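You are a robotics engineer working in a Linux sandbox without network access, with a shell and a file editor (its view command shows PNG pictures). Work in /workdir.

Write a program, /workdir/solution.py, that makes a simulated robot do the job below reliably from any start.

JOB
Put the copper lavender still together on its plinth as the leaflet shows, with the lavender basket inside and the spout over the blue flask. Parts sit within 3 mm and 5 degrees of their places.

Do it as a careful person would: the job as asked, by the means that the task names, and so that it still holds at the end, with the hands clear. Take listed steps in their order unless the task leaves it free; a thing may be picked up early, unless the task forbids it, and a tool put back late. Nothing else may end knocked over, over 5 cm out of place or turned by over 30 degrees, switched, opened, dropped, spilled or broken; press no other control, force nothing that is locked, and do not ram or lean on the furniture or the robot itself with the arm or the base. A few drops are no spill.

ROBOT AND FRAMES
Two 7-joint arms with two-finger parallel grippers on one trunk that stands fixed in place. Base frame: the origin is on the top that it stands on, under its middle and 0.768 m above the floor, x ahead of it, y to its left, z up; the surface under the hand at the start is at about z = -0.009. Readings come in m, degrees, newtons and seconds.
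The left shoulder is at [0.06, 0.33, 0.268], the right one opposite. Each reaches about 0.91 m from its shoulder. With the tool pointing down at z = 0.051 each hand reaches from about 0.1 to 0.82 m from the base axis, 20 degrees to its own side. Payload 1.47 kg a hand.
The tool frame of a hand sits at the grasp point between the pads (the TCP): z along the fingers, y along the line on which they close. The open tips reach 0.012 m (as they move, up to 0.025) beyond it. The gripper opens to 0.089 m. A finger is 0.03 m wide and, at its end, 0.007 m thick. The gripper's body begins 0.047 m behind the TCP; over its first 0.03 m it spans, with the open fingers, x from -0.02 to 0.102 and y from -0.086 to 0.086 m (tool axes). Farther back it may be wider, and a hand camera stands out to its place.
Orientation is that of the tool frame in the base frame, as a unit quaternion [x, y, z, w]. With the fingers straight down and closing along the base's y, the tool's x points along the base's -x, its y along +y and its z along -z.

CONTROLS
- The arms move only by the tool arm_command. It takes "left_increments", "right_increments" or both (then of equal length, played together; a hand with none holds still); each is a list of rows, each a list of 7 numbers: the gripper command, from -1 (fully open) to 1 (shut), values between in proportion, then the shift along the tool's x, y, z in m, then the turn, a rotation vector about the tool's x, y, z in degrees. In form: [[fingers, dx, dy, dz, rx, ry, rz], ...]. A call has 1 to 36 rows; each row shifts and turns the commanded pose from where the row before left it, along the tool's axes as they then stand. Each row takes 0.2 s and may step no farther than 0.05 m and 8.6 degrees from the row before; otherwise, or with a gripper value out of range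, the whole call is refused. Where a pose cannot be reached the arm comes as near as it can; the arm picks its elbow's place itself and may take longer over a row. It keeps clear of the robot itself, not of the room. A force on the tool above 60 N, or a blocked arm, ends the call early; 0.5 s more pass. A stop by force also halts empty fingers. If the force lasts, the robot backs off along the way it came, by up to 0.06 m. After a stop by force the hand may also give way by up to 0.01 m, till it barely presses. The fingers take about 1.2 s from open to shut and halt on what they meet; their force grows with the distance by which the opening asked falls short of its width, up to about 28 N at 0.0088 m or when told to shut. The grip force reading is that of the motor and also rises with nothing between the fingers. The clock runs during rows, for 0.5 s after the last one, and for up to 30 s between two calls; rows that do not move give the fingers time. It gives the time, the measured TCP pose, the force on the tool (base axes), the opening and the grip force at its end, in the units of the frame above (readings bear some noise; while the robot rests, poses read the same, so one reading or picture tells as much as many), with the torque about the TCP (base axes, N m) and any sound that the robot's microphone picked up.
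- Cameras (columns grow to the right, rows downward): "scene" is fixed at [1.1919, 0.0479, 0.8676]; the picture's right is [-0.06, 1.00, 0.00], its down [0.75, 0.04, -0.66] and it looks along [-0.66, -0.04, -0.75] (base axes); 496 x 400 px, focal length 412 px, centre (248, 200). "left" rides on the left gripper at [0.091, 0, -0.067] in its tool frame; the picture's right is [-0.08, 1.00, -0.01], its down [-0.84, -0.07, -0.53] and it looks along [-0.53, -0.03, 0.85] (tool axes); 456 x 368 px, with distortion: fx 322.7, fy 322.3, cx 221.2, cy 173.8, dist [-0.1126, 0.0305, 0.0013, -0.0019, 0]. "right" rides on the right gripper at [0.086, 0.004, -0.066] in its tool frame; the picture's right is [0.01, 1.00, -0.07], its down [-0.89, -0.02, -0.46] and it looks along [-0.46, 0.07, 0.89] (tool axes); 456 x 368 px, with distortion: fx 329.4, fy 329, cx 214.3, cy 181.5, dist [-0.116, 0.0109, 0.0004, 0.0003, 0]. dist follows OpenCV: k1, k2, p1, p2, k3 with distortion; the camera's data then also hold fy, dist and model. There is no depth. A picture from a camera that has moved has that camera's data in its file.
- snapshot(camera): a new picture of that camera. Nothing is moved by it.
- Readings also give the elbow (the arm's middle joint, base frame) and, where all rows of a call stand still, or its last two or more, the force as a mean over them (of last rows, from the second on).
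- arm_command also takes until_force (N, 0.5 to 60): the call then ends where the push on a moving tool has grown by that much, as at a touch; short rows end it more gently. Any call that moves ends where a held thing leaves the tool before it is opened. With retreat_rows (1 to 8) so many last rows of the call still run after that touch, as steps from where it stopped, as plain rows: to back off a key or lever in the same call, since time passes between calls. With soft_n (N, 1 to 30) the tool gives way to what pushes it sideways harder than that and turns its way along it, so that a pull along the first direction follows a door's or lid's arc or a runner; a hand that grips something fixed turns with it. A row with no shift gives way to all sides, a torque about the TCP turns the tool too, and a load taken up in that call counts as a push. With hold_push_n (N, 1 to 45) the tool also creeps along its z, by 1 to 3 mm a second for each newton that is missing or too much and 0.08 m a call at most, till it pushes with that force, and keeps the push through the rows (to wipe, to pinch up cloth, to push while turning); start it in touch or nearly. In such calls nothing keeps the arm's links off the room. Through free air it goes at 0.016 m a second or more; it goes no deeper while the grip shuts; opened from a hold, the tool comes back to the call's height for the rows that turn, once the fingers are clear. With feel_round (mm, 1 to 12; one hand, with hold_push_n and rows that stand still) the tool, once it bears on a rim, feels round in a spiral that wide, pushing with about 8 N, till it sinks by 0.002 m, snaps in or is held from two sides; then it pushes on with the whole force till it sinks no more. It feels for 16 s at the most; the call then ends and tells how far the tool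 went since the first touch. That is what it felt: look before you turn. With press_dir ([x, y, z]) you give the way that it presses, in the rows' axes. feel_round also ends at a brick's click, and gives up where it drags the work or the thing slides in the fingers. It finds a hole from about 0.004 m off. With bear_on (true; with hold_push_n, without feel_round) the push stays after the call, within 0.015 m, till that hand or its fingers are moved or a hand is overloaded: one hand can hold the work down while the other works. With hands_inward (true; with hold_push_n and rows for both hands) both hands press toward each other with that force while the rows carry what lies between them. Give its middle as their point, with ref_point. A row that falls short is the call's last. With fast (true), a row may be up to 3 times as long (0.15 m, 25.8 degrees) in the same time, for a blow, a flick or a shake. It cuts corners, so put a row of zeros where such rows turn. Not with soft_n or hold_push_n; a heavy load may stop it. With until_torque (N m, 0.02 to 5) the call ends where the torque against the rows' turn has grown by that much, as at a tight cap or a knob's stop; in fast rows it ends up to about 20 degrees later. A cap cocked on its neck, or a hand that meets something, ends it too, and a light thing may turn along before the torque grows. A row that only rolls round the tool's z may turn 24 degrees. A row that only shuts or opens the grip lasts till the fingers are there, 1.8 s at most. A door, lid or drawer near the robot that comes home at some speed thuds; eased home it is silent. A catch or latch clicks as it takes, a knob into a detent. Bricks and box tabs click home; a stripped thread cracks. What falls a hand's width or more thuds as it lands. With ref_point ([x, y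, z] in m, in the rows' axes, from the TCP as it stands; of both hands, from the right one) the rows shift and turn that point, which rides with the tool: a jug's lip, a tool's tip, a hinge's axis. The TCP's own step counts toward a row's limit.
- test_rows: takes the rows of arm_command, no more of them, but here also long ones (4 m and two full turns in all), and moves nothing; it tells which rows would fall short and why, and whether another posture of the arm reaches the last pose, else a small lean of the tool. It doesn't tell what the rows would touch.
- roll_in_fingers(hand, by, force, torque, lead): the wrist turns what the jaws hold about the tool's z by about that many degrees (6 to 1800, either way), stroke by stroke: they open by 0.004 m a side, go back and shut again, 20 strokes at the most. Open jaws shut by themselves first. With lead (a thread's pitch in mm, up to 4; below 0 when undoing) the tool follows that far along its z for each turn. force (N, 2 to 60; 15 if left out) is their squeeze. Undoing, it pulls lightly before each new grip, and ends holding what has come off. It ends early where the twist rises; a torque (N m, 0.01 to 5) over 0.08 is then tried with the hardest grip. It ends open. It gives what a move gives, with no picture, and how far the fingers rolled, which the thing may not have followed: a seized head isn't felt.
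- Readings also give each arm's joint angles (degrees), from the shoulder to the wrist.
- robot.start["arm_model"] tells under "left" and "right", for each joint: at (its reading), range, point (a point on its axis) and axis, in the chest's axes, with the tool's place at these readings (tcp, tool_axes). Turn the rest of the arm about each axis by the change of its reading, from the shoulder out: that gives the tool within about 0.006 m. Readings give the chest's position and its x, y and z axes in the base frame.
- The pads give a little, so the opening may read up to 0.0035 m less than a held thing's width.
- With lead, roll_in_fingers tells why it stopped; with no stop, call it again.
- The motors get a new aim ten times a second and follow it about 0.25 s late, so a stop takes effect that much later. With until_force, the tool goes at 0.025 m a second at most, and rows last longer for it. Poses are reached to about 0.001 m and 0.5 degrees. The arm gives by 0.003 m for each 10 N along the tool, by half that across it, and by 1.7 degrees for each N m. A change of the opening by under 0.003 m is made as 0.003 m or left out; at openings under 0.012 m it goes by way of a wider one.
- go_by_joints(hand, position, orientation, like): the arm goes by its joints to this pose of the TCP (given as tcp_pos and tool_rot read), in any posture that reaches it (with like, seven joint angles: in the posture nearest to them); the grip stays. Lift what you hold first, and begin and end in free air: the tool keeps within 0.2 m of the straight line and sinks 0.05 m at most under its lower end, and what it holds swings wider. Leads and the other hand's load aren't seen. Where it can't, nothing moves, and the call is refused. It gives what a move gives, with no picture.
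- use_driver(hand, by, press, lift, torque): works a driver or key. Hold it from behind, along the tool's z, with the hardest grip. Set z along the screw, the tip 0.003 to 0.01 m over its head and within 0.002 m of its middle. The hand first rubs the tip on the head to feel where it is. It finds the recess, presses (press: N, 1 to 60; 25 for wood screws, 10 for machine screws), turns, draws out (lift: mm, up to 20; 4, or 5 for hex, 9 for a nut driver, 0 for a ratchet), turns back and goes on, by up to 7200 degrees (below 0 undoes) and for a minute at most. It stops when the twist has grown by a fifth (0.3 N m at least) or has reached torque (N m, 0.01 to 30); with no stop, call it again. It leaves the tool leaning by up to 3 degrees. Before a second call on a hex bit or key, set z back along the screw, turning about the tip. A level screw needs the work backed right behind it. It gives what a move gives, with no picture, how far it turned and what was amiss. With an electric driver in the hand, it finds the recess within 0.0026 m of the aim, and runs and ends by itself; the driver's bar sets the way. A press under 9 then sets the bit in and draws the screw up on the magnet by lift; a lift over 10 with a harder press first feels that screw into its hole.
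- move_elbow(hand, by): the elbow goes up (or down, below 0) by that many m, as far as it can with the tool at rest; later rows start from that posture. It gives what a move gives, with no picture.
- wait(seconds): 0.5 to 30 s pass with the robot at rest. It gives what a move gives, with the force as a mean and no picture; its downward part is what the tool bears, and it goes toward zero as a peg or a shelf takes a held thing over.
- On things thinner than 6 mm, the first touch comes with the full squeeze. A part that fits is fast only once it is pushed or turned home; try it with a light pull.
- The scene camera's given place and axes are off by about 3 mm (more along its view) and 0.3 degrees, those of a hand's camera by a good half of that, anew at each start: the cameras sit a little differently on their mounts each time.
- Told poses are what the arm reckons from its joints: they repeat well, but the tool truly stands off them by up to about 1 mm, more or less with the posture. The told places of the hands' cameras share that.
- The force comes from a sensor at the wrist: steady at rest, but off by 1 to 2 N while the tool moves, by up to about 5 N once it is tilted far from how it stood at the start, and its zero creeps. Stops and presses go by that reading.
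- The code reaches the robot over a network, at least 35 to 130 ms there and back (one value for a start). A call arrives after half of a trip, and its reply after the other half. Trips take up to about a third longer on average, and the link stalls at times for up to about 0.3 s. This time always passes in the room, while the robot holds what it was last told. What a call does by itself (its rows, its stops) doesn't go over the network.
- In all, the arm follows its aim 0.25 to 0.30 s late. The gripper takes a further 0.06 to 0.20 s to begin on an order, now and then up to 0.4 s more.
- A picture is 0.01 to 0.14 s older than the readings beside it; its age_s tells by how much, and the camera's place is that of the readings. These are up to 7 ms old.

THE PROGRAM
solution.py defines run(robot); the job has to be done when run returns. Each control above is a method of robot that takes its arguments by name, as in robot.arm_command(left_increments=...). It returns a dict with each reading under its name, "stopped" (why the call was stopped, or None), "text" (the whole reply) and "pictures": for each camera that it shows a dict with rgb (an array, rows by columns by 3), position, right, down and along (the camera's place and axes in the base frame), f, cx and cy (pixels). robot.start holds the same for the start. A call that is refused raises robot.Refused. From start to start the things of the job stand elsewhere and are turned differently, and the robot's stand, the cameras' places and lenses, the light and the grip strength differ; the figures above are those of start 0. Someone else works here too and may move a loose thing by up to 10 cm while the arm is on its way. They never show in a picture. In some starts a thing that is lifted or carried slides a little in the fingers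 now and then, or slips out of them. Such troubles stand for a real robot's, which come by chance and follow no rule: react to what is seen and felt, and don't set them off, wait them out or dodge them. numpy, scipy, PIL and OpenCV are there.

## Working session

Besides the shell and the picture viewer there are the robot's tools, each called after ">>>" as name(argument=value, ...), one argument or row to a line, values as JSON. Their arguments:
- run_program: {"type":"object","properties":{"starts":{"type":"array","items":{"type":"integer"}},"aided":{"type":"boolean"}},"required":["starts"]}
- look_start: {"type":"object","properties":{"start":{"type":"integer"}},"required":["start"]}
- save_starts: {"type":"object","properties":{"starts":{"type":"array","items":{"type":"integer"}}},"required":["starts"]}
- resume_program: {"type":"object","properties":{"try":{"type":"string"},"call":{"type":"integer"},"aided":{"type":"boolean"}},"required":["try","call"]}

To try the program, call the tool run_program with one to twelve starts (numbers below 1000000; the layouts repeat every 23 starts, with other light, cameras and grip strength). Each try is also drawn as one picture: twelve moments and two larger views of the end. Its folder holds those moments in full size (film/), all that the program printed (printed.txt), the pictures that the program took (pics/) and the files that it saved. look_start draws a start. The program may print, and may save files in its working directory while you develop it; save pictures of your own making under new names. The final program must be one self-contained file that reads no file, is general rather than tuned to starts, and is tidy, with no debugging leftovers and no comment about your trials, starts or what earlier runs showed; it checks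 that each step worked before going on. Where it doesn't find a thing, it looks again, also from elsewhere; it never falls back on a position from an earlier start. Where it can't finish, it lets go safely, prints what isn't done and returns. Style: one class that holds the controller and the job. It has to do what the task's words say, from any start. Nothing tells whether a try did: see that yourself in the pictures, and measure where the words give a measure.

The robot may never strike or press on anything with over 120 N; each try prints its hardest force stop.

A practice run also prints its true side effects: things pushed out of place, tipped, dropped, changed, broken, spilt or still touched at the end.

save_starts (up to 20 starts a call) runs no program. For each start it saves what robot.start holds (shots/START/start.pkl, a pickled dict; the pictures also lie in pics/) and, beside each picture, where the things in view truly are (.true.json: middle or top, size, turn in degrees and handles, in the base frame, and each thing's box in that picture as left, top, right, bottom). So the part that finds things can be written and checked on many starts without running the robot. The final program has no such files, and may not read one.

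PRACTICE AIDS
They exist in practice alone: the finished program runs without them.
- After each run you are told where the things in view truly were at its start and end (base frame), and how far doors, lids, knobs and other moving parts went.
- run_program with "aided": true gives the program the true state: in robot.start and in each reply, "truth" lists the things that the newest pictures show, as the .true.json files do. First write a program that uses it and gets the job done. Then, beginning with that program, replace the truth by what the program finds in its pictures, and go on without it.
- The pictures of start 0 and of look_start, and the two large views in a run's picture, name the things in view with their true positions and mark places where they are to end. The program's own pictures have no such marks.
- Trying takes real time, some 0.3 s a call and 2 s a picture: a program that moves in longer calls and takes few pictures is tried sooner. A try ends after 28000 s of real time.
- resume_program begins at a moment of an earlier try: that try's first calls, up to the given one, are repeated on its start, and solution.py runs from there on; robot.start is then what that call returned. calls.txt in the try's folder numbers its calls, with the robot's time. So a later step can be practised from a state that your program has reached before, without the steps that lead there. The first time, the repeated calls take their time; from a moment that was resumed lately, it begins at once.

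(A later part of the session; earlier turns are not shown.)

>>> run_program(
  starts=[7,10,18,19,20,22],
  aided=true,
)

```text
start 7: the program ran to its end; ended at 1007 s after 635 calls; force stops 0; side effects: none; picture: runs/015_start7/film.png
truly, at the start (base frame, m): spirit burner middle [0.674, 0.028, 0.019], turned 145.0 degrees; iron fire ring middle [0.184, -0.039, 0.028], turned -113.0 degrees; copper boiler middle [0.695, 0.328, 0.04], turned -174.0 degrees; copper column middle [0.299, -0.31, 0.034], turned -62.0 degrees; lavender basket middle [0.712, 0.157, 0.034], turned 117.0 degrees; onion dome middle [0.288, -0.152, 0.04], turned -159.0 degrees; blue essence flask middle [0.453, -0.142, 0.026], turned -174.0 degrees; cooling pot middle [0.157, -0.209, 0.038], turned -168.0 degrees; cooling coil middle [0.646, 0.222, 0.06], turned 148.0 degrees; swan neck pipe middle [0.559, -0.016, 0.057], turned 47.0 degrees; still plinth middle [0.428, 0.068, 0.047], turned 47.0 degrees; leaflet middle [0.412, 0.481, 0.123], turned 55.0 degrees; still parts board middle [0.463, 0.036, 0.03], turned 47.0 degrees
truly, at the end (base frame, m): iron fire ring middle [0.365, 0.002, 0.046], turned -104.0 degrees; copper boiler middle [0.366, 0.002, 0.101], turned 137.0 degrees; copper column middle [0.366, 0.002, 0.16], turned -110.0 degrees; onion dome middle [0.365, 0.002, 0.219], turned -141.0 degrees; blue essence flask middle [0.51, 0.156, 0.043], turned -159.0 degrees; cooling pot middle [0.472, 0.116, 0.123], turned 46.0 degrees; cooling coil middle [0.457, 0.1, 0.148], turned 46.0 degrees; swan neck pipe middle [0.411, 0.051, 0.241], turned 46.0 degrees; leaflet middle [0.412, 0.481, 0.123], turned 55.0 degrees
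Trying again: the flask slipped out of the fingers.
Trying again: the cooling pot slipped out of the fingers.
Trying again: the coil slipped out of the fingers.
Trying again: the pipe slipped out of the fingers.

start 10: the program ran to its end; ended at 2415 s after 1272 calls; force stops 0; side effects: still flask was dropped, not set down; still burner was dropped, not set down; still neck was dropped, not set down; picture: runs/015_start10/film.png
truly, at the start (base frame, m): spirit burner middle [0.6, 0.107, 0.027], turned 66.0 degrees; iron fire ring middle [0.229, -0.128, 0.036], turned -88.0 degrees; copper boiler middle [0.654, 0.369, 0.048], turned -52.0 degrees; copper column middle [0.243, -0.346, 0.042], turned -14.0 degrees; lavender basket middle [0.73, 0.165, 0.042], turned -52.0 degrees; onion dome middle [0.34, -0.169, 0.048], turned 77.0 degrees; blue essence flask middle [0.468, -0.135, 0.034], turned -164.0 degrees; cooling pot middle [0.115, -0.161, 0.045], turned -118.0 degrees; cooling coil middle [0.598, 0.248, 0.066], turned -170.0 degrees; swan neck pipe middle [0.546, -0.025, 0.063], turned 47.0 degrees; still plinth middle [0.411, 0.059, 0.054], turned 47.0 degrees; still parts board middle [0.447, 0.026, 0.037], turned 47.0 degrees; leaflet middle [0.427, 0.477, 0.132], turned 45.0 degrees
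truly, at the end (base frame, m): iron fire ring middle [0.348, -0.01, 0.053], turned -22.0 degrees; copper boiler middle [0.348, -0.01, 0.106], turned -100.0 degrees; copper column middle [0.349, -0.01, 0.164], turned 75.0 degrees; onion dome middle [0.349, -0.01, 0.221], turned 93.0 degrees; blue essence flask middle [0.494, 0.15, 0.051], turned 151.0 degrees; cooling pot middle [0.456, 0.108, 0.127], turned 49.0 degrees; cooling coil middle [0.441, 0.092, 0.152], turned 46.0 degrees; swan neck pipe middle [0.395, 0.041, 0.242], turned 49.0 degrees; leaflet middle [0.427, 0.477, 0.132], turned 45.0 degrees; rose wine bottle middle [0.372, 0.711, 0.137], turned -54.0 degrees; tomato jar middle [0.221, 0.569, 0.059], turned -115.0 degrees
truly, parts that move: tomato jar lid turns from 0 (shut) to 115 (open) degrees: -0 at the start, -0 to -0 on the way, -0 at the end; tomato jar clasp turns from 0 (shut) to 85 (open) degrees: 0 at the start, 0 to 0 on the way, 0 at the end; tomato jar lid turns from 0 (shut) to 115 (open) degrees: -0 at the start, -0 to -0 on the way, -0 at the end; tomato jar lid turns from 0 (shut) to 115 (open) degrees: -0 at the start, -0 to -0 on the way, -0 at the end; tomato jar clasp turns from 0 (shut) to 85 (open) degrees: 0 at the start, 0 to 0 on the way, 0 at the end; tomato jar clasp turns from 0 (shut) to 85 (open) degrees: 0 at the start, 0 to 0 on the way, 0 at the end; brown carton back bottom flap turns from 90 (shut) to 0 (open) degrees: 0 at the start, 0 to 0 on the way, 0 at the end
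Trying again: the burner slipped out of the fingers.
Trying again: the column slipped out of the fingers.
Trying again: the column slipped out of the fingers.
Trying again: the column slipped out of the fingers.
Trying again: the flask slipped out of the fingers.
Trying again: the flask was not found.
Trying again: the flask was not found.
Trying again: the coil slipped out of the fingers.
Trying again: the pipe slipped out of the fingers.
Trying again: the pipe slipped out of the fingers.
solution.py:1791: UserWarning: Gimbal lock detected. Setting third angle to zero since it is not possible to uniquely determine all angles.
  self.see_held()

start 18: the program ran to its end; ended at 935 s after 612 calls; force stops 0; side effects: none; picture: runs/015_start18/film.png
truly, at the start (base frame, m): spirit burner middle [0.604, -0.027, 0.025], turned 71.0 degrees; iron fire ring middle [0.314, -0.529, 0.031], turned -171.0 degrees; copper boiler middle [0.451, 0.198, 0.045], turned 20.0 degrees; copper column middle [0.628, -0.571, 0.039], turned 66.0 degrees; lavender basket middle [0.666, 0.064, 0.04], turned 11.0 degrees; onion dome middle [0.587, -0.467, 0.045], turned -175.0 degrees; blue essence flask middle [0.633, -0.395, 0.031], turned 91.0 degrees; cooling pot middle [0.44, -0.594, 0.043], turned 144.0 degrees; cooling coil middle [0.456, 0.052, 0.064], turned 30.0 degrees; swan neck pipe middle [0.621, -0.184, 0.061], turned 86.0 degrees; leaflet middle [0.196, 0.049, 0.13], turned 85.0 degrees; still plinth middle [0.467, -0.202, 0.051], turned 86.0 degrees; still parts board middle [0.515, -0.205, 0.035], turned 86.0 degrees
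truly, at the end (base frame, m): iron fire ring middle [0.462, -0.292, 0.05], turned -35.0 degrees; copper boiler middle [0.462, -0.292, 0.103], turned -2.0 degrees; copper column middle [0.461, -0.293, 0.16], turned 138.0 degrees; onion dome middle [0.461, -0.292, 0.217], turned -143.0 degrees; blue essence flask middle [0.475, -0.084, 0.048], turned -135.0 degrees; cooling pot middle [0.472, -0.138, 0.124], turned 86.0 degrees; cooling coil middle [0.47, -0.159, 0.148], turned 84.0 degrees; swan neck pipe middle [0.465, -0.226, 0.238], turned 87.0 degrees; olive jar clasp middle [0.108, -0.492, 0.12], turned to 0.0 degrees (shut 0.0, open 85.0); olive jar lid middle [0.093, -0.544, 0.124], turned to -0.0 degrees (shut 0.0, open 115.0); pepper mill middle [0.15, -0.692, 0.094], turned 55.0 degrees; olive jar middle [0.093, -0.544, 0.057], turned 164.0 degrees
truly, parts that move: olive jar clasp turns from 0 (shut) to 85 (open) degrees: 0 at the start, 0 to 0 on the way, 0 at the end; olive jar lid turns from 0 (shut) to 115 (open) degrees: -0 at the start, -0 to -0 on the way, -0 at the end
Trying again: the boiler slipped out of the fingers.
Trying again: the basket slipped out of the fingers.
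Trying again: the flask slipped out of the fingers.
Trying again: the pipe slipped out of the fingers.

start 19: the program ran to its end; ended at 1401 s after 850 calls; force stops 0; side effects: none; picture: runs/015_start19/film.png
truly, at the start (base frame, m): spirit burner middle [0.536, -0.11, 0.025], turned 129.0 degrees; iron fire ring middle [0.156, -0.037, 0.03], turned -27.0 degrees; copper boiler middle [0.764, 0.376, 0.04], turned 148.0 degrees; copper column middle [0.316, -0.311, 0.04], turned -53.0 degrees; lavender basket middle [0.801, 0.227, 0.041], turned 172.0 degrees; onion dome middle [0.409, -0.228, 0.046], turned -72.0 degrees; blue essence flask middle [0.655, -0.041, 0.02], turned 38.0 degrees; cooling pot middle [0.263, -0.168, 0.044], turned -90.0 degrees; cooling coil middle [0.566, 0.245, 0.066], turned -63.0 degrees; swan neck pipe middle [0.557, -0.019, 0.063], turned 48.0 degrees; still plinth middle [0.427, 0.061, 0.053], turned 48.0 degrees; leaflet middle [0.473, 0.503, 0.128], turned 52.0 degrees; still parts board middle [0.461, 0.03, 0.036], turned 48.0 degrees; green bean jar lid middle [0.179, 0.525, 0.152], turned to -0.0 degrees (shut 0.0, open 115.0)
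truly, at the end (base frame, m): iron fire ring middle [0.367, -0.006, 0.052], turned 64.0 degrees; copper boiler middle [0.367, -0.007, 0.108], turned 74.0 degrees; copper column middle [0.368, -0.007, 0.169], turned -6.0 degrees; onion dome middle [0.367, -0.006, 0.23], turned -39.0 degrees; blue essence flask middle [0.506, 0.148, 0.049], turned -45.0 degrees; cooling pot middle [0.47, 0.108, 0.131], turned 48.0 degrees; cooling coil middle [0.455, 0.092, 0.157], turned 69.0 degrees; swan neck pipe middle [0.41, 0.043, 0.252], turned 48.0 degrees; green bean jar lid middle [0.179, 0.525, 0.152], turned to -0.0 degrees (shut 0.0, open 115.0); leaflet middle [0.474, 0.503, 0.128], turned 52.0 degrees
truly, parts that move: green bean jar lid turns from 0 (shut) to 115 (open) degrees: -0 at the start, -0 to -0 on the way, -0 at the end; green bean jar clasp turns from 0 (shut) to 85 (open) degrees: 0 at the start, 0 to 0 on the way, 0 at the end
Trying again: the basket slipped out of the fingers.
Trying again: the dome slipped out of the fingers.
Trying again: the cooling pot slipped out of the fingers.
Trying again: the coil slipped out of the fingers.
Trying again: the pipe slipped out of the fingers.
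Trying again: the pipe does not look to be where it was.

start 20: the program ran to its end; ended at 1693 s after 859 calls; force stops 0; side effects: still neck was dropped, not set down; picture: runs/015_start20/film.png
truly, at the start (base frame, m): spirit burner middle [0.687, 0.118, 0.023], turned 178.0 degrees; iron fire ring middle [0.4, -0.307, 0.032], turned 3.0 degrees; copper boiler middle [0.537, 0.215, 0.044], turned -117.0 degrees; copper column middle [0.599, -0.517, 0.038], turned 1.0 degrees; lavender basket middle [0.415, 0.24, 0.039], turned 105.0 degrees; onion dome middle [0.624, -0.351, 0.044], turned 136.0 degrees; blue essence flask middle [0.669, -0.422, 0.03], turned -106.0 degrees; cooling pot middle [0.457, -0.547, 0.038], turned 171.0 degrees; cooling coil middle [0.689, 0.309, 0.064], turned 16.0 degrees; swan neck pipe middle [0.659, -0.068, 0.061], turned 86.0 degrees; leaflet middle [0.25, 0.245, 0.126], turned 79.0 degrees; tomato jar lid middle [0.252, -0.224, 0.121], turned to -0.0 degrees (shut 0.0, open 115.0); still plinth middle [0.5, -0.085, 0.051], turned 86.0 degrees; still parts board middle [0.549, -0.089, 0.034], turned 86.0 degrees; tomato jar middle [0.252, -0.223, 0.054], turned -30.0 degrees
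truly, at the end (base frame, m): iron fire ring middle [0.493, -0.178, 0.05], turned 71.0 degrees; copper boiler middle [0.493, -0.179, 0.106], turned -157.0 degrees; copper column middle [0.493, -0.179, 0.165], turned 39.0 degrees; onion dome middle [0.492, -0.179, 0.225], turned 157.0 degrees; blue essence flask middle [0.509, 0.037, 0.047], turned 50.0 degrees; cooling pot middle [0.504, -0.019, 0.128], turned 86.0 degrees; cooling coil middle [0.503, -0.041, 0.153], turned 84.0 degrees; swan neck pipe middle [0.616, -0.094, 0.011], turned 47.0 degrees; rusk packet middle [0.172, -0.606, 0.086], turned 137.0 degrees; tomato jar clasp middle [0.225, -0.271, 0.116], turned to 0.0 degrees (shut 0.0, open 85.0); tomato jar lid middle [0.252, -0.224, 0.121], turned to -0.0 degrees (shut 0.0, open 115.0); leaflet middle [0.25, 0.245, 0.126], turned 79.0 degrees
truly, parts that move: tomato jar lid turns from 0 (shut) to 115 (open) degrees: -0 at the start, -0 to -0 on the way, -0 at the end; tomato jar clasp turns from 0 (shut) to 85 (open) degrees: 0 at the start, 0 to 0 on the way, 0 at the end
Trying again: the fire ring slipped out of the fingers.
Trying again: the basket slipped out of the fingers.
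Trying again: the basket has turned in the fingers.
Trying again: the flask slipped out of the fingers.
Trying again: the pipe slipped out of the fingers.
Trying again: no way was found to take hold of the pipe.
Trying again: no way was found to take hold of the pipe.
Trying again: no way was found to take hold of the pipe.
Trying again: no way was found to take hold of the pipe.
Trying again: no way was found to take hold of the pipe.
Trying again: no way was found to take hold of the pipe.
Trying again: no way was found to take hold of the pipe.
Trying again: no way was found to take hold of the pipe.
Trying again: no way was found to take hold of the pipe.
Trying again: no way was found to take hold of the pipe.
Giving up: too many tries were needed for the pipe. Not done: pipe.

start 22: the program ran to its end; ended at 2943 s after 1217 calls; force stops 0; side effects: still flask broken; still flask was dropped, not set down; picture: runs/015_start22/film.png
truly, at the start (base frame, m): spirit burner middle [0.712, -0.04, 0.021], turned 171.0 degrees; iron fire ring middle [0.338, -0.401, 0.034], turned 135.0 degrees; copper boiler middle [0.466, 0.302, 0.041], turned 21.0 degrees; copper column middle [0.575, -0.574, 0.039], turned 40.0 degrees; lavender basket middle [0.63, 0.059, 0.04], turned 175.0 degrees; onion dome middle [0.624, -0.406, 0.045], turned 95.0 degrees; blue essence flask middle [0.705, -0.249, 0.02], turned 169.0 degrees; cooling pot middle [0.412, -0.552, 0.043], turned 35.0 degrees; cooling coil middle [0.603, 0.247, 0.064], turned 133.0 degrees; swan neck pipe middle [0.627, -0.159, 0.061], turned 84.0 degrees; still plinth middle [0.467, -0.171, 0.052], turned 84.0 degrees; still parts board middle [0.516, -0.176, 0.035],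 turned 84.0 degrees; leaflet middle [0.228, 0.157, 0.129], turned 82.0 degrees
truly, at the end (base frame, m): iron fire ring middle [0.457, -0.264, 0.051], turned -80.0 degrees; copper boiler middle [0.457, -0.265, 0.105], turned -173.0 degrees; copper column middle [0.457, -0.264, 0.163], turned 82.0 degrees; onion dome middle [0.457, -0.264, 0.221], turned 154.0 degrees; blue essence flask middle [-11.9, -10.851, -60.776], turned -45.0 degrees; cooling pot middle [0.412, -0.552, 0.043], turned 35.0 degrees; cooling coil middle [0.603, 0.247, 0.064], turned 133.0 degrees; swan neck pipe middle [0.627, -0.159, 0.061], turned 84.0 degrees; rice jar middle [0.171, -0.651, 0.088], turned -78.0 degrees
Trying again: the burner slipped out of the fingers.
Trying again: the basket slipped out of the fingers.
Trying again: the flask slipped out of the fingers.
Trying again: the flask was not found.
Trying again: the flask was not found.
Trying again: the flask was not found.
Trying again: the flask was not found.
Trying again: the flask was not found.
Trying again: the flask was not found.
Trying again: the flask was not found.
Trying again: the flask was not found.
Trying again: the flask was not found.
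Trying again: the flask was not found.
Giving up: too many tries were needed for the flask. Not done: flask, cooling pot, coil, pipe.
```

```bash
cd /workdir && python3 dev/dig.py 015 22
```

```text
== 015_start7
[49s v8] lift_elbow:right still 0.08 [0.3 -30.5 -24. 109.8 -11.9 98.4 12.6]
 INJECT flask 2
 MISHAP ['put:flask'] the flask slipped out of the fingers
[489s v71] check_still: ['burner', 'fire ring', 'boiler', 'column', 'basket', 'dome'] [51.] q 0.51/1
[497s v73] seek:flask err [-0.5 0.1 0.5] tilt 0.9/0 at [463 -169 2] tilt 0.9 q 0.67/16
[562s v82] lift_elbow:right still 0.08 [11.6 -32.8 27.5 150.9 13.6 74.2 -11.9]
 INJECT cooling pot 3
 MISHAP ['put:cooling pot'] the cooling pot slipped out of the fingers
[606s v90] check_still: ['burner', 'fire ring', 'boiler', 'column', 'basket', 'dome', 'flask'] [67. 50.] q 0.67/2
[617s v92] seek:cooling pot err [-2.3 -0.4 0.1] tilt 0.4/0 dyaw 0.8 at [200 -197 2] tilt 0.4 q 0.75/17
[633s v94] lift_elbow:right still 0.09 [92.9 -54.8 -14.8 154.4 -16.2 82.4 -52.9]
[704s v103] swing_over:right [320.2 -519.6 420.3]
 INJECT coil 3
 MISHAP ['put:coil'] the coil slipped out of the fingers
[754s v112] check_still: ['burner', 'fire ring', 'boiler', 'column', 'basket', 'dome', 'flask', 'cooling pot'] [57. 56. 44.] q 0.57/3
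[762s v114] seek:coil err [-0.7 1.4 -0.4] tilt 0.3/0 dyaw -0.4 at [656 210 2] tilt 0.3 q 0.52/17
[841s v125] inspect:coil err [0.1 0.1 0.4] tilt 1.0/0 dyaw 0.6 off [0.9 -2.6 0.1] tilt 1.0 yaw -0.3 misfit 0.62 q 0.35/1
 INJECT pipe 0
 MISHAP ['put:pipe'] the pipe slipped out of the fingers
[898s v134] check_still: ['burner', 'fire ring', 'boiler', 'column', 'basket', 'dome', 'flask', 'cooling pot', 'coil'] [36. 64. 67. 51.] q 0.67/4
[908s v136] seek:pipe err [0.8 -3.5 0.1] tilt 6.0/0 dyaw 1.7 at [564 -22 7] tilt 6.0 q 0.55/21
... 2 more
[1007s v151] work: placed 10
== 015_start10
 INJECT burner 3
 MISHAP ['put:burner'] the burner slipped out of the fingers
[162s v22] seek:burner err [-0.4 0.1 -0.2] tilt 1.0/0 at [596 105 10] tilt 1.0 q 0.68/18
[173s v24] notice_moves: left lost [] shaken True
[180s v25] notice_moves: left lost [] shaken True
[180s v26] notice_moves: scene lost [] shaken True
 MISHAP ['put:column', 'send:left'] the column slipped out of the fingers
[374s v51] lift_elbow:left still 0.09 [4.7 -31.7 -26.3 110.2 -13.7 98.4 14.8]
[393s v54] check_still: ['burner', 'fire ring', 'boiler'] [54.] q 0.54/1
[404s v56] seek:column err [-0. 0.7 0.] tilt 1.4/0 at [262 -250 11] tilt 1.4 q 0.57/15
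[448s v64] check_still: ['burner', 'fire ring', 'boiler'] [59.] q 0.59/1
[457s v66] seek:column err [-0.8 1. -1.7] tilt 90.6/89 at [225 -227 37] tilt 90.6 q 0.47/16
[465s v68] choose_grasp:column goals 24 cost inf
[465s v68] choose_grasp:column goals 72 cost inf
[465s v68] choose_grasp:column goals 18 cost 11.5 left lean 110 w 56.8 grip [41.6 0. -7.7]
 MISHAP ['pick:column', 'send:left'] the column slipped out of the fingers
[526s v73] check_still: ['burner', 'fire ring', 'boiler'] [45. 56.] q 0.56/2
[536s v75] seek:column err [-4.8 1. -3.3] tilt 84.2/89 at [216 -204 32] tilt 84.2 q 0.46/16
[545s v77] choose_grasp:column goals 24 cost inf
[545s v77] choose_grasp:column goals 72 cost inf
[545s v77] choose_grasp:column goals 18 cost 10.8 left lean 100 w 56.8 grip [43.6 0. -0.2]
... 83 more
[2415s v305] work: placed 10
== 015_start18
 INJECT boiler 3
 MISHAP ['put:boiler'] the boiler slipped out of the fingers
[263s v39] check_still: ['burner', 'fire ring'] [63. 50.] q 0.63/2
[272s v41] seek:boiler err [-0.3 -0.1 1.2] tilt 0.6/0 at [438 198 9] tilt 0.6 q 0.67/17
 INJECT basket 1
 MISHAP ['put:basket'] the basket slipped out of the fingers
[419s v65] check_still: ['burner', 'fire ring', 'boiler', 'column'] [51.] q 0.51/1
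[428s v67] seek:basket err [1.4 -0.1 -0.7] tilt 0.8/0 at [659 60 7] tilt 0.8 q 0.60/16
 INJECT flask 1
 MISHAP ['put:flask'] the flask slipped out of the fingers
[570s v91] check_still: ['burner', 'fire ring', 'boiler', 'column', 'basket', 'dome'] [49.] q 0.49/1
[579s v93] seek:flask err [0.5 -0.6 1.3] tilt 1.2/0 at [644 -401 9] tilt 1.2 q 0.66/16
[719s v115] inspect:coil err [0. 0.5 0.2] tilt 0.0/0 dyaw 3.0 at [456 52 8] tilt 0.0 q 0.51/2
[736s v118] see_held:coil err [0.3 0.5 0.4] tilt 0.1/0 dyaw 3.3 grip [-0.4 -0.3 119.4] [-75. -0. -0.2] w 20.8 q [46. 49. 42. 28. 24. 17. 48. 14. 9. 49.]
[741s v119] see_held:coil err [1.4 0. 0.6] tilt 1.0/0 dyaw 3.1 grip [1.4 -0.1 119.4] [-75. 0.7 -0.1] w 20.8 q [45. 45. 26. 23. 24. 45. 13. 14. 45.]
[776s v122] inspect:coil err [1.3 0.8 1.2] tilt 1.4/0 dyaw 2.1 off [2.4 -1.6 -0.2] tilt 1.5 yaw -0.0 misfit 0.50 q 0.41/1
 INJECT pipe 0
 MISHAP ['put:pipe'] the pipe slipped out of the fingers
[824s v131] check_still: ['burner', 'fire ring', 'boiler', 'column', 'basket', 'dome', 'flask', 'cooling pot', 'coil'] [34. 60. 62. 38.] q 0.62/4
[834s v133] seek:pipe err [1.1 -3.2 0.3] tilt 2.0/3 dyaw -0.1 at [621 -186 12] tilt 2.0 q 0.54/21
[919s v145] lift_elbow:right still 0.08 [7.6 -41.2 19.2 147.1 -4.3 64.2 -115.2]
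... 1 more
[935s v148] work: placed 10
== 015_start19
[25s v3] lift_elbow:right still 0.10 [61.1 -51.6 -15.2 144.6 -35.8 87.6 93.5]
 MISHAP ['put:basket', 'send:left'] the basket slipped out of the fingers
[379s v55] check_still: ['burner', 'fire ring', 'boiler', 'column'] [51.] q 0.51/1
[387s v57] seek:basket err [-0.5 0.6 1.1] tilt 90.9/90 at [721 190 31] tilt 90.9 q 0.49/16
[397s v59] choose_grasp:basket goals 24 cost inf
[397s v59] choose_grasp:basket goals 96 cost 19.2 left lean 70 w 44.2 grip [-20.8 0. 21.7]
[443s v62] send:left stopped in row 25 (left hand): the arm was blocked (forearm on something outside); the commanded pose is now the measured one [-43.6 65.9 61.8 92.7 52.1 8
[447s v62] swing_over:left [783.5 243.2 490.4]
 INJECT dome 1
 MISHAP ['put:dome'] the dome slipped out of the fingers
[564s v77] lift_elbow:right still 0.08 [36.9 42.7 55.5 62.2 -51.8 101.9 -58.1]
[578s v79] lift_elbow:right still 0.10 [7.6 -31.9 -27.9 109.6 -14.8 99.1 15.8]
[592s v81] check_still: ['burner', 'fire ring', 'boiler', 'column', 'basket'] [49.] q 0.49/1
[600s v83] seek:dome err [0.4 -0.9 -0.3] tilt 0.4/0 at [421 -231 6] tilt 0.4 q 0.49/17
[648s v91] inspect:dome err [-0.4 0.8 -0.1] tilt 0.3/0 off [0.1 -0.9 -0.4] tilt 0.3 yaw -120.3 misfit 0.27 q 0.39/1
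[696s v97] see_held:flask err [0.4 2.6 3.4] tilt 0.1/0 grip [-1.2 0.9 36.6] [75. 0.3 -0.] w 35.6 q [16. 16. 4. 10. 11. 11. 6. 5.]
[708s v99] see_held:flask err [0.3 2.3 3.2] tilt 0.1/0 grip [-1.2 0.9 36.6] [75. 0.3 -0.] w 35.6 q [15. 15. 4. 13. 11. 9. 5. 5.]
 INJECT cooling pot 1
 MISHAP ['put:cooling pot'] the cooling pot slipped out of the fingers
[791s v110] check_still: ['burner', 'fire ring', 'boiler', 'column', 'basket', 'dome', 'flask'] [71. 45.] q 0.71/2
[803s v112] seek:cooling pot err [-1. -0.7 0.7] tilt 0.6/0 dyaw 0.6 at [254 -147 8] tilt 0.6 q 0.68/17
... 32 more
[1401s v202] work: placed 10
== 015_start20
[83s v10] lift_elbow:left still 0.10 [6. -32.3 -27.5 110.7 -14.3 98.5 15.2]
 INJECT fire ring 3
 MISHAP ['put:fire ring'] the fire ring slipped out of the fingers
[231s v31] check_still: ['burner'] [47.] q 0.47/1
[240s v33] seek:fire ring err [-0.5 0. -1.4] tilt 12.5/13 at [445 -274 15] tilt 12.5 q 0.57/17
[410s v57] inspect:column err [1.1 -0.8 -1.4] tilt 3.2/0 off [-2.7 -3.1 -1.9] tilt 3.2 yaw -119.0 misfit 0.90 q 0.36/1
[435s v60] see_held:column err [-3.2 2.9 -1.5] tilt 1.9/0 grip [-7.5 1.9 53.2] [-165. -5. 1.2] w 57.6 q [47. 49. 35. 23. 33. 25. 44. 25. 7. 43.]
[437s v61] see_held:column err [-3.2 0.8 -1.9] tilt 1.3/2 grip [-5.8 3.3 53.1] [-165. -3.8 2.2] w 57.6 q [47. 32. 21. 32. 41. 27. 12. 9. 41.]
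[444s v61] lower:left 15.7
[446s v62] see_held:column err [-3.2 0.7 -1.5] tilt 0.4/2 grip [-5.8 3.2 53.1] [-165. -4.1 2.1] w 57.6 q [45. 32. 21. 31. 42. 30. 14. 9. 40.]
[452s v62] lift_elbow:right still 0.14 [-55.7 -65.4 11.3 142.3 39. 100.1 96.9]
 INJECT basket 0
 MISHAP ['put:basket'] the basket slipped out of the fingers
[530s v74] check_still: ['burner', 'fire ring', 'boiler', 'column'] [53.] q 0.53/1
[540s v76] seek:basket err [-2. 1.2 -0.7] tilt 86.3/90 at [402 230 14] tilt 86.3 q 0.47/17
[549s v78] choose_grasp:basket goals 24 cost inf
[549s v78] choose_grasp:basket goals 96 cost inf
[549s v78] choose_grasp:basket goals 24 cost 9.6 right lean 80 w 46.2 grip [20.5 -0. 18.3]
[617s v84] choose_grasp:basket goals 24 cost inf
[617s v84] choose_grasp:basket goals 96 cost 11.2 right lean 40 w 46.2 grip [14.9 0. 29.]
[640s v84] lift_elbow:right still 0.09 [62.9 37.9 -21.4 98.3 -129.6 2.6 148.7]
... 57 more
[1693s v198] work: placed 9
== 015_start22
[80s v9] swing_over:left [445.1 -162.7 369.5]
 INJECT burner 3
 MISHAP ['put:burner'] the burner slipped out of the fingers
[167s v22] seek:burner err [-0.2 0.2 1.5] tilt 1.0/0 at [687 -50 9] tilt 1.0 q 0.58/16
[179s v24] notice_moves: right lost [] shaken True
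[184s v25] notice_moves: right lost [] shaken True
[184s v26] notice_moves: scene lost [] shaken True
 INJECT basket 0
 MISHAP ['put:basket'] the basket slipped out of the fingers
[451s v63] check_still: ['burner', 'fire ring', 'boiler', 'column'] [43.] q 0.43/1
[460s v65] seek:basket err [0.1 0.1 1.] tilt 1.0/0 at [629 57 9] tilt 1.0 q 0.50/16
[516s v73] inspect:basket err [0.2 -0.5 0.1] tilt 0.7/0 off [0.2 -1.4 -0.9] tilt 0.8 yaw -72.1 misfit 0.39 q 0.38/1
 INJECT flask 1
 MISHAP ['put:flask'] the flask slipped out of the fingers
[615s v89] check_still: ['burner', 'fire ring', 'boiler', 'column', 'basket', 'dome'] [37.] q 0.37/1
[656s v98] seek:flask LOST q 0.83/107
[714s v105] seek:flask LOST q 0.83/89
[773s v112] seek:flask LOST q 0.83/90
[830s v119] seek:flask LOST q 0.83/91
 MISHAP ['work:'] the flask was not found
[890s v126] seek:flask LOST q 0.83/90
... 37 more
[2943s v371] work: placed 6
```

```bash
cd /workdir && python3 dev/dig.py 015_start10 120 | tail -n +23 | cut -c1-150
```

```text
[623s v83] choose_grasp:column goals 84 cost inf
[623s v83] choose_grasp:column goals 84 cost 10.6 left lean 60 w 56.8 grip [38.4 -0. 29.6]
[666s v87] see_held:column err [-1.4 -0.1 -5.7] tilt 10.9/12 grip [40.9 -1.1 36.6] [-165. 57.1 -1.3] w 55.6 q [40. 50. 0. 37. 42. 0. 20. 19.]
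[852s v113] lift_elbow:left still 0.09 [1.4 -31.6 -24.5 110.6 -12.7 98.4 13.7]
 INJECT flask 3
 MISHAP ['put:flask'] the flask slipped out of the fingers
[889s v119] check_still: ['burner', 'fire ring', 'boiler', 'column', 'basket', 'dome'] [39.] q 0.39/1
[900s v121] seek:flask err [0.1 -0.1 1.6] tilt 90.9/92 at [493 -119 30] tilt 90.9 q 0.34/17
[910s v123] inspect:flask LOST q 0.37/17
[922s v125] seek:flask err [-0.3 -0. 1.1] tilt 93.5/92 at [493 -119 31] tilt 93.5 q 0.37/17
[934s v127] inspect:flask LOST q 0.37/17
[968s v133] lift_elbow:right still 0.08 [0.7 -30.3 -23.9 110. -12.2 98. 12.6]
[970s v134] seek:flask LOST q 0.84/88
[1032s v141] seek:flask LOST q 0.84/88
 MISHAP ['work:'] the flask was not found
[1095s v148] seek:flask err [0.2 0.5 -0.1] tilt 90.0/92 at [494 -119 28] tilt 90.0 q 0.84/87
[1135s v150] inspect:flask LOST q 0.36/17
[1145s v152] seek:flask err [-0.3 -0.2 0.6] tilt 93.2/92 at [493 -119 30] tilt 93.2 q 0.37/17
[1157s v154] inspect:flask LOST q 0.35/17
[1191s v161] seek:flask LOST q 0.84/88
[1252s v168] seek:flask LOST q 0.84/86
[1309s v174] lift_elbow:right still 0.09 [1.9 -31.3 -24.8 110.5 -12.6 98. 13.4]
[1311s v175] seek:flask err [0.2 0.3 -0.1] tilt 90.4/92 at [494 -119 29] tilt 90.4 q 0.84/88
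[1351s v177] inspect:flask LOST q 0.35/17
[1362s v179] seek:flask err [-0. -0.2 0.9] tilt 93.3/92 at [493 -119 31] tilt 93.3 q 0.36/17
[1374s v181] inspect:flask err [-0.3 0.5 1.8] tilt 94.2/92 at [493 -119 32] tilt 94.2 q 0.39/17
[1374s v181] choose_grasp:flask goals 24 cost inf
[1374s v181] choose_grasp:flask goals 96 cost inf
[1374s v181] choose_grasp:flask goals 24 cost 13.1 left lean 90 w 45.7 grip [0. 22.8 18.2]
[1456s v187] choose_grasp:flask goals 24 cost inf
[1456s v187] choose_grasp:flask goals 96 cost inf
[1456s v187] choose_grasp:flask goals 96 cost 16.2 left lean 80 w 38.2 grip [-24.7 0. 19.4]
[1524s v191] lower:left 8.3
[1598s v200] lift_elbow:left still 0.08 [-0.9 -30.8 -23. 110.4 -11.9 98. 12.5]
[1686s v210] swing_over:right [320.1 -520. 420.3]
 INJECT coil 2
 MISHAP ['put:coil'] the coil slipped out of the fingers
[1740s v219] check_still: ['burner', 'fire ring', 'boiler', 'column', 'basket', 'dome', 'flask', 'cooling pot'] [57. 57. 40.] q 0.57/3
[1751s v221] seek:coil err [-0.7 0.9 -1.1] tilt 0.1/0 dyaw -58.3 at [595 249 9] tilt 0.1 q 0.50/20
[1842s v233] inspect:coil err [0.2 -1. 0.4] tilt 0.5/0 dyaw 0.9 off [-0.5 -1.7 0.5] tilt 0.5 yaw -0.5 misfit 0.48 q 0.41/1
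 INJECT pipe 0
 MISHAP ['put:pipe'] the pipe slipped out of the fingers
[1900s v242] check_still: ['burner', 'fire ring', 'boiler', 'column', 'basket', 'dome', 'flask', 'cooling pot', 'coil'] [35. 58. 63. 45.] q 0.63/4
[1912s v244] seek:pipe err [-2.1 1.2 0.] tilt 3.4/0 dyaw -1.7 at [540 -23 14] tilt 3.4 q 0.46/21
 MISHAP ['put:pipe', 'send:right'] the pipe slipped out of the fingers
[1964s v253] check_still: ['burner', 'fire ring', 'boiler', 'column', 'basket', 'dome', 'flask', 'cooling pot', 'coil'] [37. 54. 62. 42.] q 0.62/4
[1976s v255] seek:pipe err [2.1 -1.8 0.5] tilt 74.7/70 dyaw -3.5 at [546 -2 10] tilt 74.7 q 0.50/21
[1998s v258] inspect:pipe err [2.1 -0.9 -0.4] tilt 74.9/70 dyaw -2.3 at [546 0 9] tilt 74.9 q 0.42/1
[1998s v258] choose_grasp:pipe goals 1 cost 14.5 right lean 107 w 10.8 grip [38. 78.3 -7.3]
[1998s v258] choose_grasp:pipe goals 1 cost 17.4 right lean 88 w 10.8 grip [41.7 81.1 28.]
[1998s v258] choose_grasp:pipe goals 1 cost 16.1 left lean 90 w 10.8 grip [43.4 66.1 3.]
[1998s v258] choose_grasp:pipe goals 1 cost 15.1 left lean 80 w 10.8 grip [45.8 66.1 10.8]
[1998s v258] choose_grasp:pipe goals 1 cost inf
[1998s v258] choose_grasp:pipe goals 1 cost 15.2 right lean 90 w 10.8 grip [43.4 66.1 3.]
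[2026s v261] see_held:pipe err [3.8 -1.4 -1.5] tilt 74.8/70 dyaw -0.7 grip [43.4 66.1 3.] [-75. 90. -0.] w 10.8 q [37. 31. 29.]
[2036s v263] see_held:pipe err [0.2 -5.8 0.4] tilt 47.8/46 dyaw 3.2 grip [42.7 65.6 3.7] [-74.6 87.9 0.3] w 10.4 q [39. 29. 29. 37. 33. 41. 17. 32.]
[2065s v264] see_held:pipe err [3. -2.1 -6.1] tilt 0.4/7 dyaw 1.3 grip [-28.3 0.2 92.7] [-179.9 -20. 0.2] w 10.0 q [31. 33.]
[2074s v266] see_held:pipe err [2.2 -3.2 -2.7] tilt 2.1/7 dyaw 1.6 grip [-30.3 -0.1 88.2] [-179.9 -22.5 -0.3] w 10.0 q [44. 45. 30. 22. 24. 47. 19. 13
[2085s v267] see_held:pipe err [5.3 -2.8 -6.6] tilt 0.4/9 dyaw 2.1 grip [-31.6 0.2 91.4] [-179.6 -22.5 -0.2] w 10.0 q [34. 31.]
[2094s v269] see_held:pipe err [3.8 -4.3 0.2] tilt 1.0/9 dyaw 2.1 grip [-31.7 0.4 83.9] [-179.6 -23.2 -0.] w 10.0 q [41. 26. 25. 33. 18. 41. 22. 14.]
[2103s v270] see_held:pipe err [3.9 -4.7 -0.1] tilt 0.6/11 dyaw 3.0 grip [-31.7 0.4 83.9] [-179.6 -23.2 -0.] w 10.0 q [25.]
[2112s v272] see_held:pipe err [3.5 -5.2 1.1] tilt 1.7/11 dyaw 3.4 grip [-32.5 -0.3 82.4] [-179.6 -24.3 -1.] w 10.0 q [39. 36. 22. 31. 15. 39. 27. 11.
[2119s v272] lower:left 8.2
[2121s v273] see_held:pipe err [5.2 -5.2 0.1] tilt 0.2/12 dyaw 2.8 grip [-32.5 -0.3 82.4] [-179.6 -24.3 -1.] w 10.0 q [28.]
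[2131s v275] see_held:pipe err [4.6 -5.9 0.3] tilt 1.2/12 dyaw 3.0 grip [-33.9 -0.6 81.3] [-179.6 -25.4 -1.4] w 10.0 q [39. 35. 21. 24. 15. 39. 24. 13
[2161s v278] inspect:pipe LOST q 0.48/22
[2208s v286] lift_elbow:right still 0.08 [-0.6 -30.8 -23.5 110.7 -11.7 98. 12.4]
[2209s v287] seek:pipe err [39.4 10.8 32.1] tilt 67.8/73 dyaw -158.6 at [335 158 35] tilt 67.8 q 0.84/55
[2245s v288] lift_elbow:right still 0.12 [12.9 -34.1 -31. 110.2 -16.9 99.5 18.4]
[2260s v290] choose_grasp:pipe goals 1 cost 17.6 right lean 100 w 10.8 grip [-1.7 -78.8 -2.4]
[2260s v290] choose_grasp:pipe goals 1 cost inf
[2260s v290] choose_grasp:pipe goals 1 cost 19.0 left lean 80 w 10.8 grip [42.7 -68.4 28.2]
[2260s v290] choose_grasp:pipe goals 1 cost 24.3 left lean 80 w 10.8 grip [42.7 -68.4 28.2]
[2260s v290] choose_grasp:pipe goals 1 cost 17.3 right lean 90 w 10.8 grip [43.4 -68.4 20.7]
[2321s v295] lift_elbow:left still 0.12 [14.8 -34.9 -31.9 109.8 -17.8 100.3 19.6]
[2326s v296] see_held:pipe err [0.9 -1.9 1.5] tilt 1.0/1 dyaw -4.7 grip [-3. -77.6 -1.4] [155.6 16.4 -101.2] w 10.0 q [0. 0. 0. 46. 49. 40. 0. 16.]
[2333s v296] lower:right 9.7
[2335s v297] see_held:pipe err [1.1 -1.3 1.9] tilt 0.5/2 dyaw -4.4 grip [-3. -77.6 -1.4] [155.6 16.4 -101.2] w 10.0 q [0. 0.]
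[2348s v298] lift_elbow:left still 0.12 [15.1 -35.1 -32. 110. -18. 100.2 19.9]
[2370s v299] send:right None arm can: row 2 (row 2: the arm would meet the other arm; short by 0.029 m and 0.0 degrees) [111.2 26.8 -33. 114. -80.4 92
[2371s v299] send:right None arm can: row 1 (row 1: the arm would meet the other arm; short by 0.035 m and 0.0 degrees) [111.2 26.8 -33. 114. -80.4 92
[2371s v299] swing_over:right [374.1 93.6 305.1]
[2406s v305] check_still: ['burner', 'fire ring', 'boiler', 'column', 'basket', 'dome', 'flask', 'cooling pot', 'coil', 'pipe'] [67. 54. 63. 34.] q 0.
[2415s v305] work: placed 10
```

```bash
cd /workdir && python3 dev/dig.py 015_start19 120 | tail -n +23 | cut -c1-170
```

```text
 INJECT coil 3
 MISHAP ['put:coil'] the coil slipped out of the fingers
[942s v132] check_still: ['burner', 'fire ring', 'boiler', 'column', 'basket', 'dome', 'flask', 'cooling pot'] [62. 61. 43.] q 0.62/3
[983s v141] seek:coil err [-1.2 0.1 0.4] tilt 90.4/90 dyaw -0.6 at [608 248 37] tilt 90.4 q 0.82/72
[1033s v145] choose_grasp:coil goals 1 cost inf
[1033s v145] choose_grasp:coil goals 96 cost 9.2 left lean 70 w 60.9 grip [-28.8 0. 21.1]
[1060s v149] see_held:coil err [1.8 -0.8 0.8] tilt 1.2/0 dyaw -21.5 grip [-29.1 2.6 20.2] [105.3 -71.1 3.] w 63.6 q [30. 22. 15. 22. 13. 16. 16. 15. 30.]
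[1089s v152] inspect:coil err [-0.1 -0.3 1.1] tilt 0.0/0 dyaw -21.8 at [674 337 8] tilt 0.0 q 0.50/1
[1104s v155] see_held:coil err [-0.8 0.6 -0.2] tilt 0.3/0 dyaw -22.1 grip [-0.4 -0. 126.2] [-135. 0.7 -0.4] w 20.8 q [50. 50. 29. 27. 22. 20. 50. 12. 7. 49.]
[1110s v156] see_held:coil err [-0.8 0. 0.7] tilt 0.2/0 dyaw -22.0 grip [-0.4 -0. 126.2] [-135. 0.7 -0.4] w 20.8 q [29. 27. 22. 18. 23. 20. 12. 13. 27.]
[1119s v158] see_held:coil err [0.1 -0.2 0.7] tilt 0.3/0 dyaw -22.0 grip [0.6 0.5 126.2] [-135. 0.9 -0.2] w 20.8 q [33. 28. 22. 14. 23. 22. 7. 11.]
[1148s v161] inspect:coil err [-1.2 1.1 0.3] tilt 1.1/0 dyaw -21.9 off [-0.2 1.8 -0.4] tilt 1.1 yaw 0.3 misfit 0.28 q 0.37/1
 INJECT pipe 0
 MISHAP ['put:pipe'] the pipe slipped out of the fingers
[1203s v170] check_still: ['burner', 'fire ring', 'boiler', 'column', 'basket', 'dome', 'flask', 'cooling pot', 'coil'] [29. 50. 53. 42.] q 0.53/4
[1212s v172] seek:pipe err [-1.2 3.9 -0.1] tilt 4.2/0 dyaw -1.7 at [552 -13 11] tilt 4.2 q 0.54/21
[1231s v175] inspect:pipe err [-2.5 2.7 1.5] tilt 5.6/0 dyaw -1.4 at [549 -13 13] tilt 5.6 q 0.44/1
[1247s v178] see_held:pipe err [-2.8 1.8 1.6] tilt 4.1/0 dyaw -1.3 grip [-0. 2.7 102.4] [179.6 -0. 1.8] w 10.0 q [54. 47. 46.]
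[1252s v179] see_held:pipe err [-2.1 1.6 1.1] tilt 0.2/4 dyaw -1.9 grip [-0. 2.7 102.4] [179.6 -0. 1.8] w 10.0 q [33. 29.]
[1255s v179] lift_elbow:left still 0.13 [-51.3 -53.5 10.3 121.3 44.6 114.4 92.6]
[1261s v181] see_held:pipe err [-2.4 2.9 2.1] tilt 0.8/4 dyaw -1.8 grip [0.7 2. 101.4] [179.7 -1. 1.5] w 10.0 q [40. 34. 24. 21. 22. 40. 20. 13.]
[1270s v182] see_held:pipe err [-1.7 2.6 2.3] tilt 0.4/4 dyaw -1.4 grip [0.7 2. 101.4] [179.7 -1. 1.5] w 10.0 q [27. 27.]
[1274s v182] lift_elbow:left still 0.13 [-49.7 -53.2 9.9 121.4 44.3 113.3 93.2]
[1279s v184] see_held:pipe err [-1.4 2.2 1.9] tilt 0.6/4 dyaw -1.5 grip [1.1 3.1 101.8] [179.7 -0.4 2.2] w 10.0 q [41. 42. 25. 26. 28. 41. 18. 13.]
[1304s v187] inspect:pipe err [-0.3 -0.7 0.3] tilt 1.7/0 dyaw 0.6 off [-1.1 -4.4 -0.8] tilt 1.7 yaw 1.7 misfit 1.05 q 0.46/1
 MISHAP ['pick:pipe'] the pipe does not look to be where it was
[1324s v191] inspect:pipe err [-0.8 -0.4 0.1] tilt 0.4/0 dyaw 0.1 off [-1.3 -2.7 -1.1] tilt 0.4 yaw 1.3 misfit 0.92 q 0.42/2
[1341s v193] see_held:pipe err [-2.5 -2.1 5.4] tilt 0.3/4 dyaw 0.5 grip [0. -0. 102.7] [-180. 0. -0.] w 10.0 q [26. 28. 27.]
[1343s v194] see_held:pipe err [-2.4 -3. 5.4] tilt 0.2/4 dyaw -0.5 grip [0. -0. 102.7] [-180. 0. -0.] w 10.0 q [29. 27.]
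[1346s v194] lift_elbow:left still 0.12 [-48.4 -53. 9.5 121.6 43.7 112.7 93.8]
[1390s v202] check_still: ['burner', 'fire ring', 'boiler', 'column', 'basket', 'dome', 'flask', 'cooling pot', 'coil', 'pipe'] [64. 50. 53. 30.] q 0.64/4
[1400s v202] swing_over:right [319.9 -520.1 419.4]
[1401s v202] work: placed 10
```

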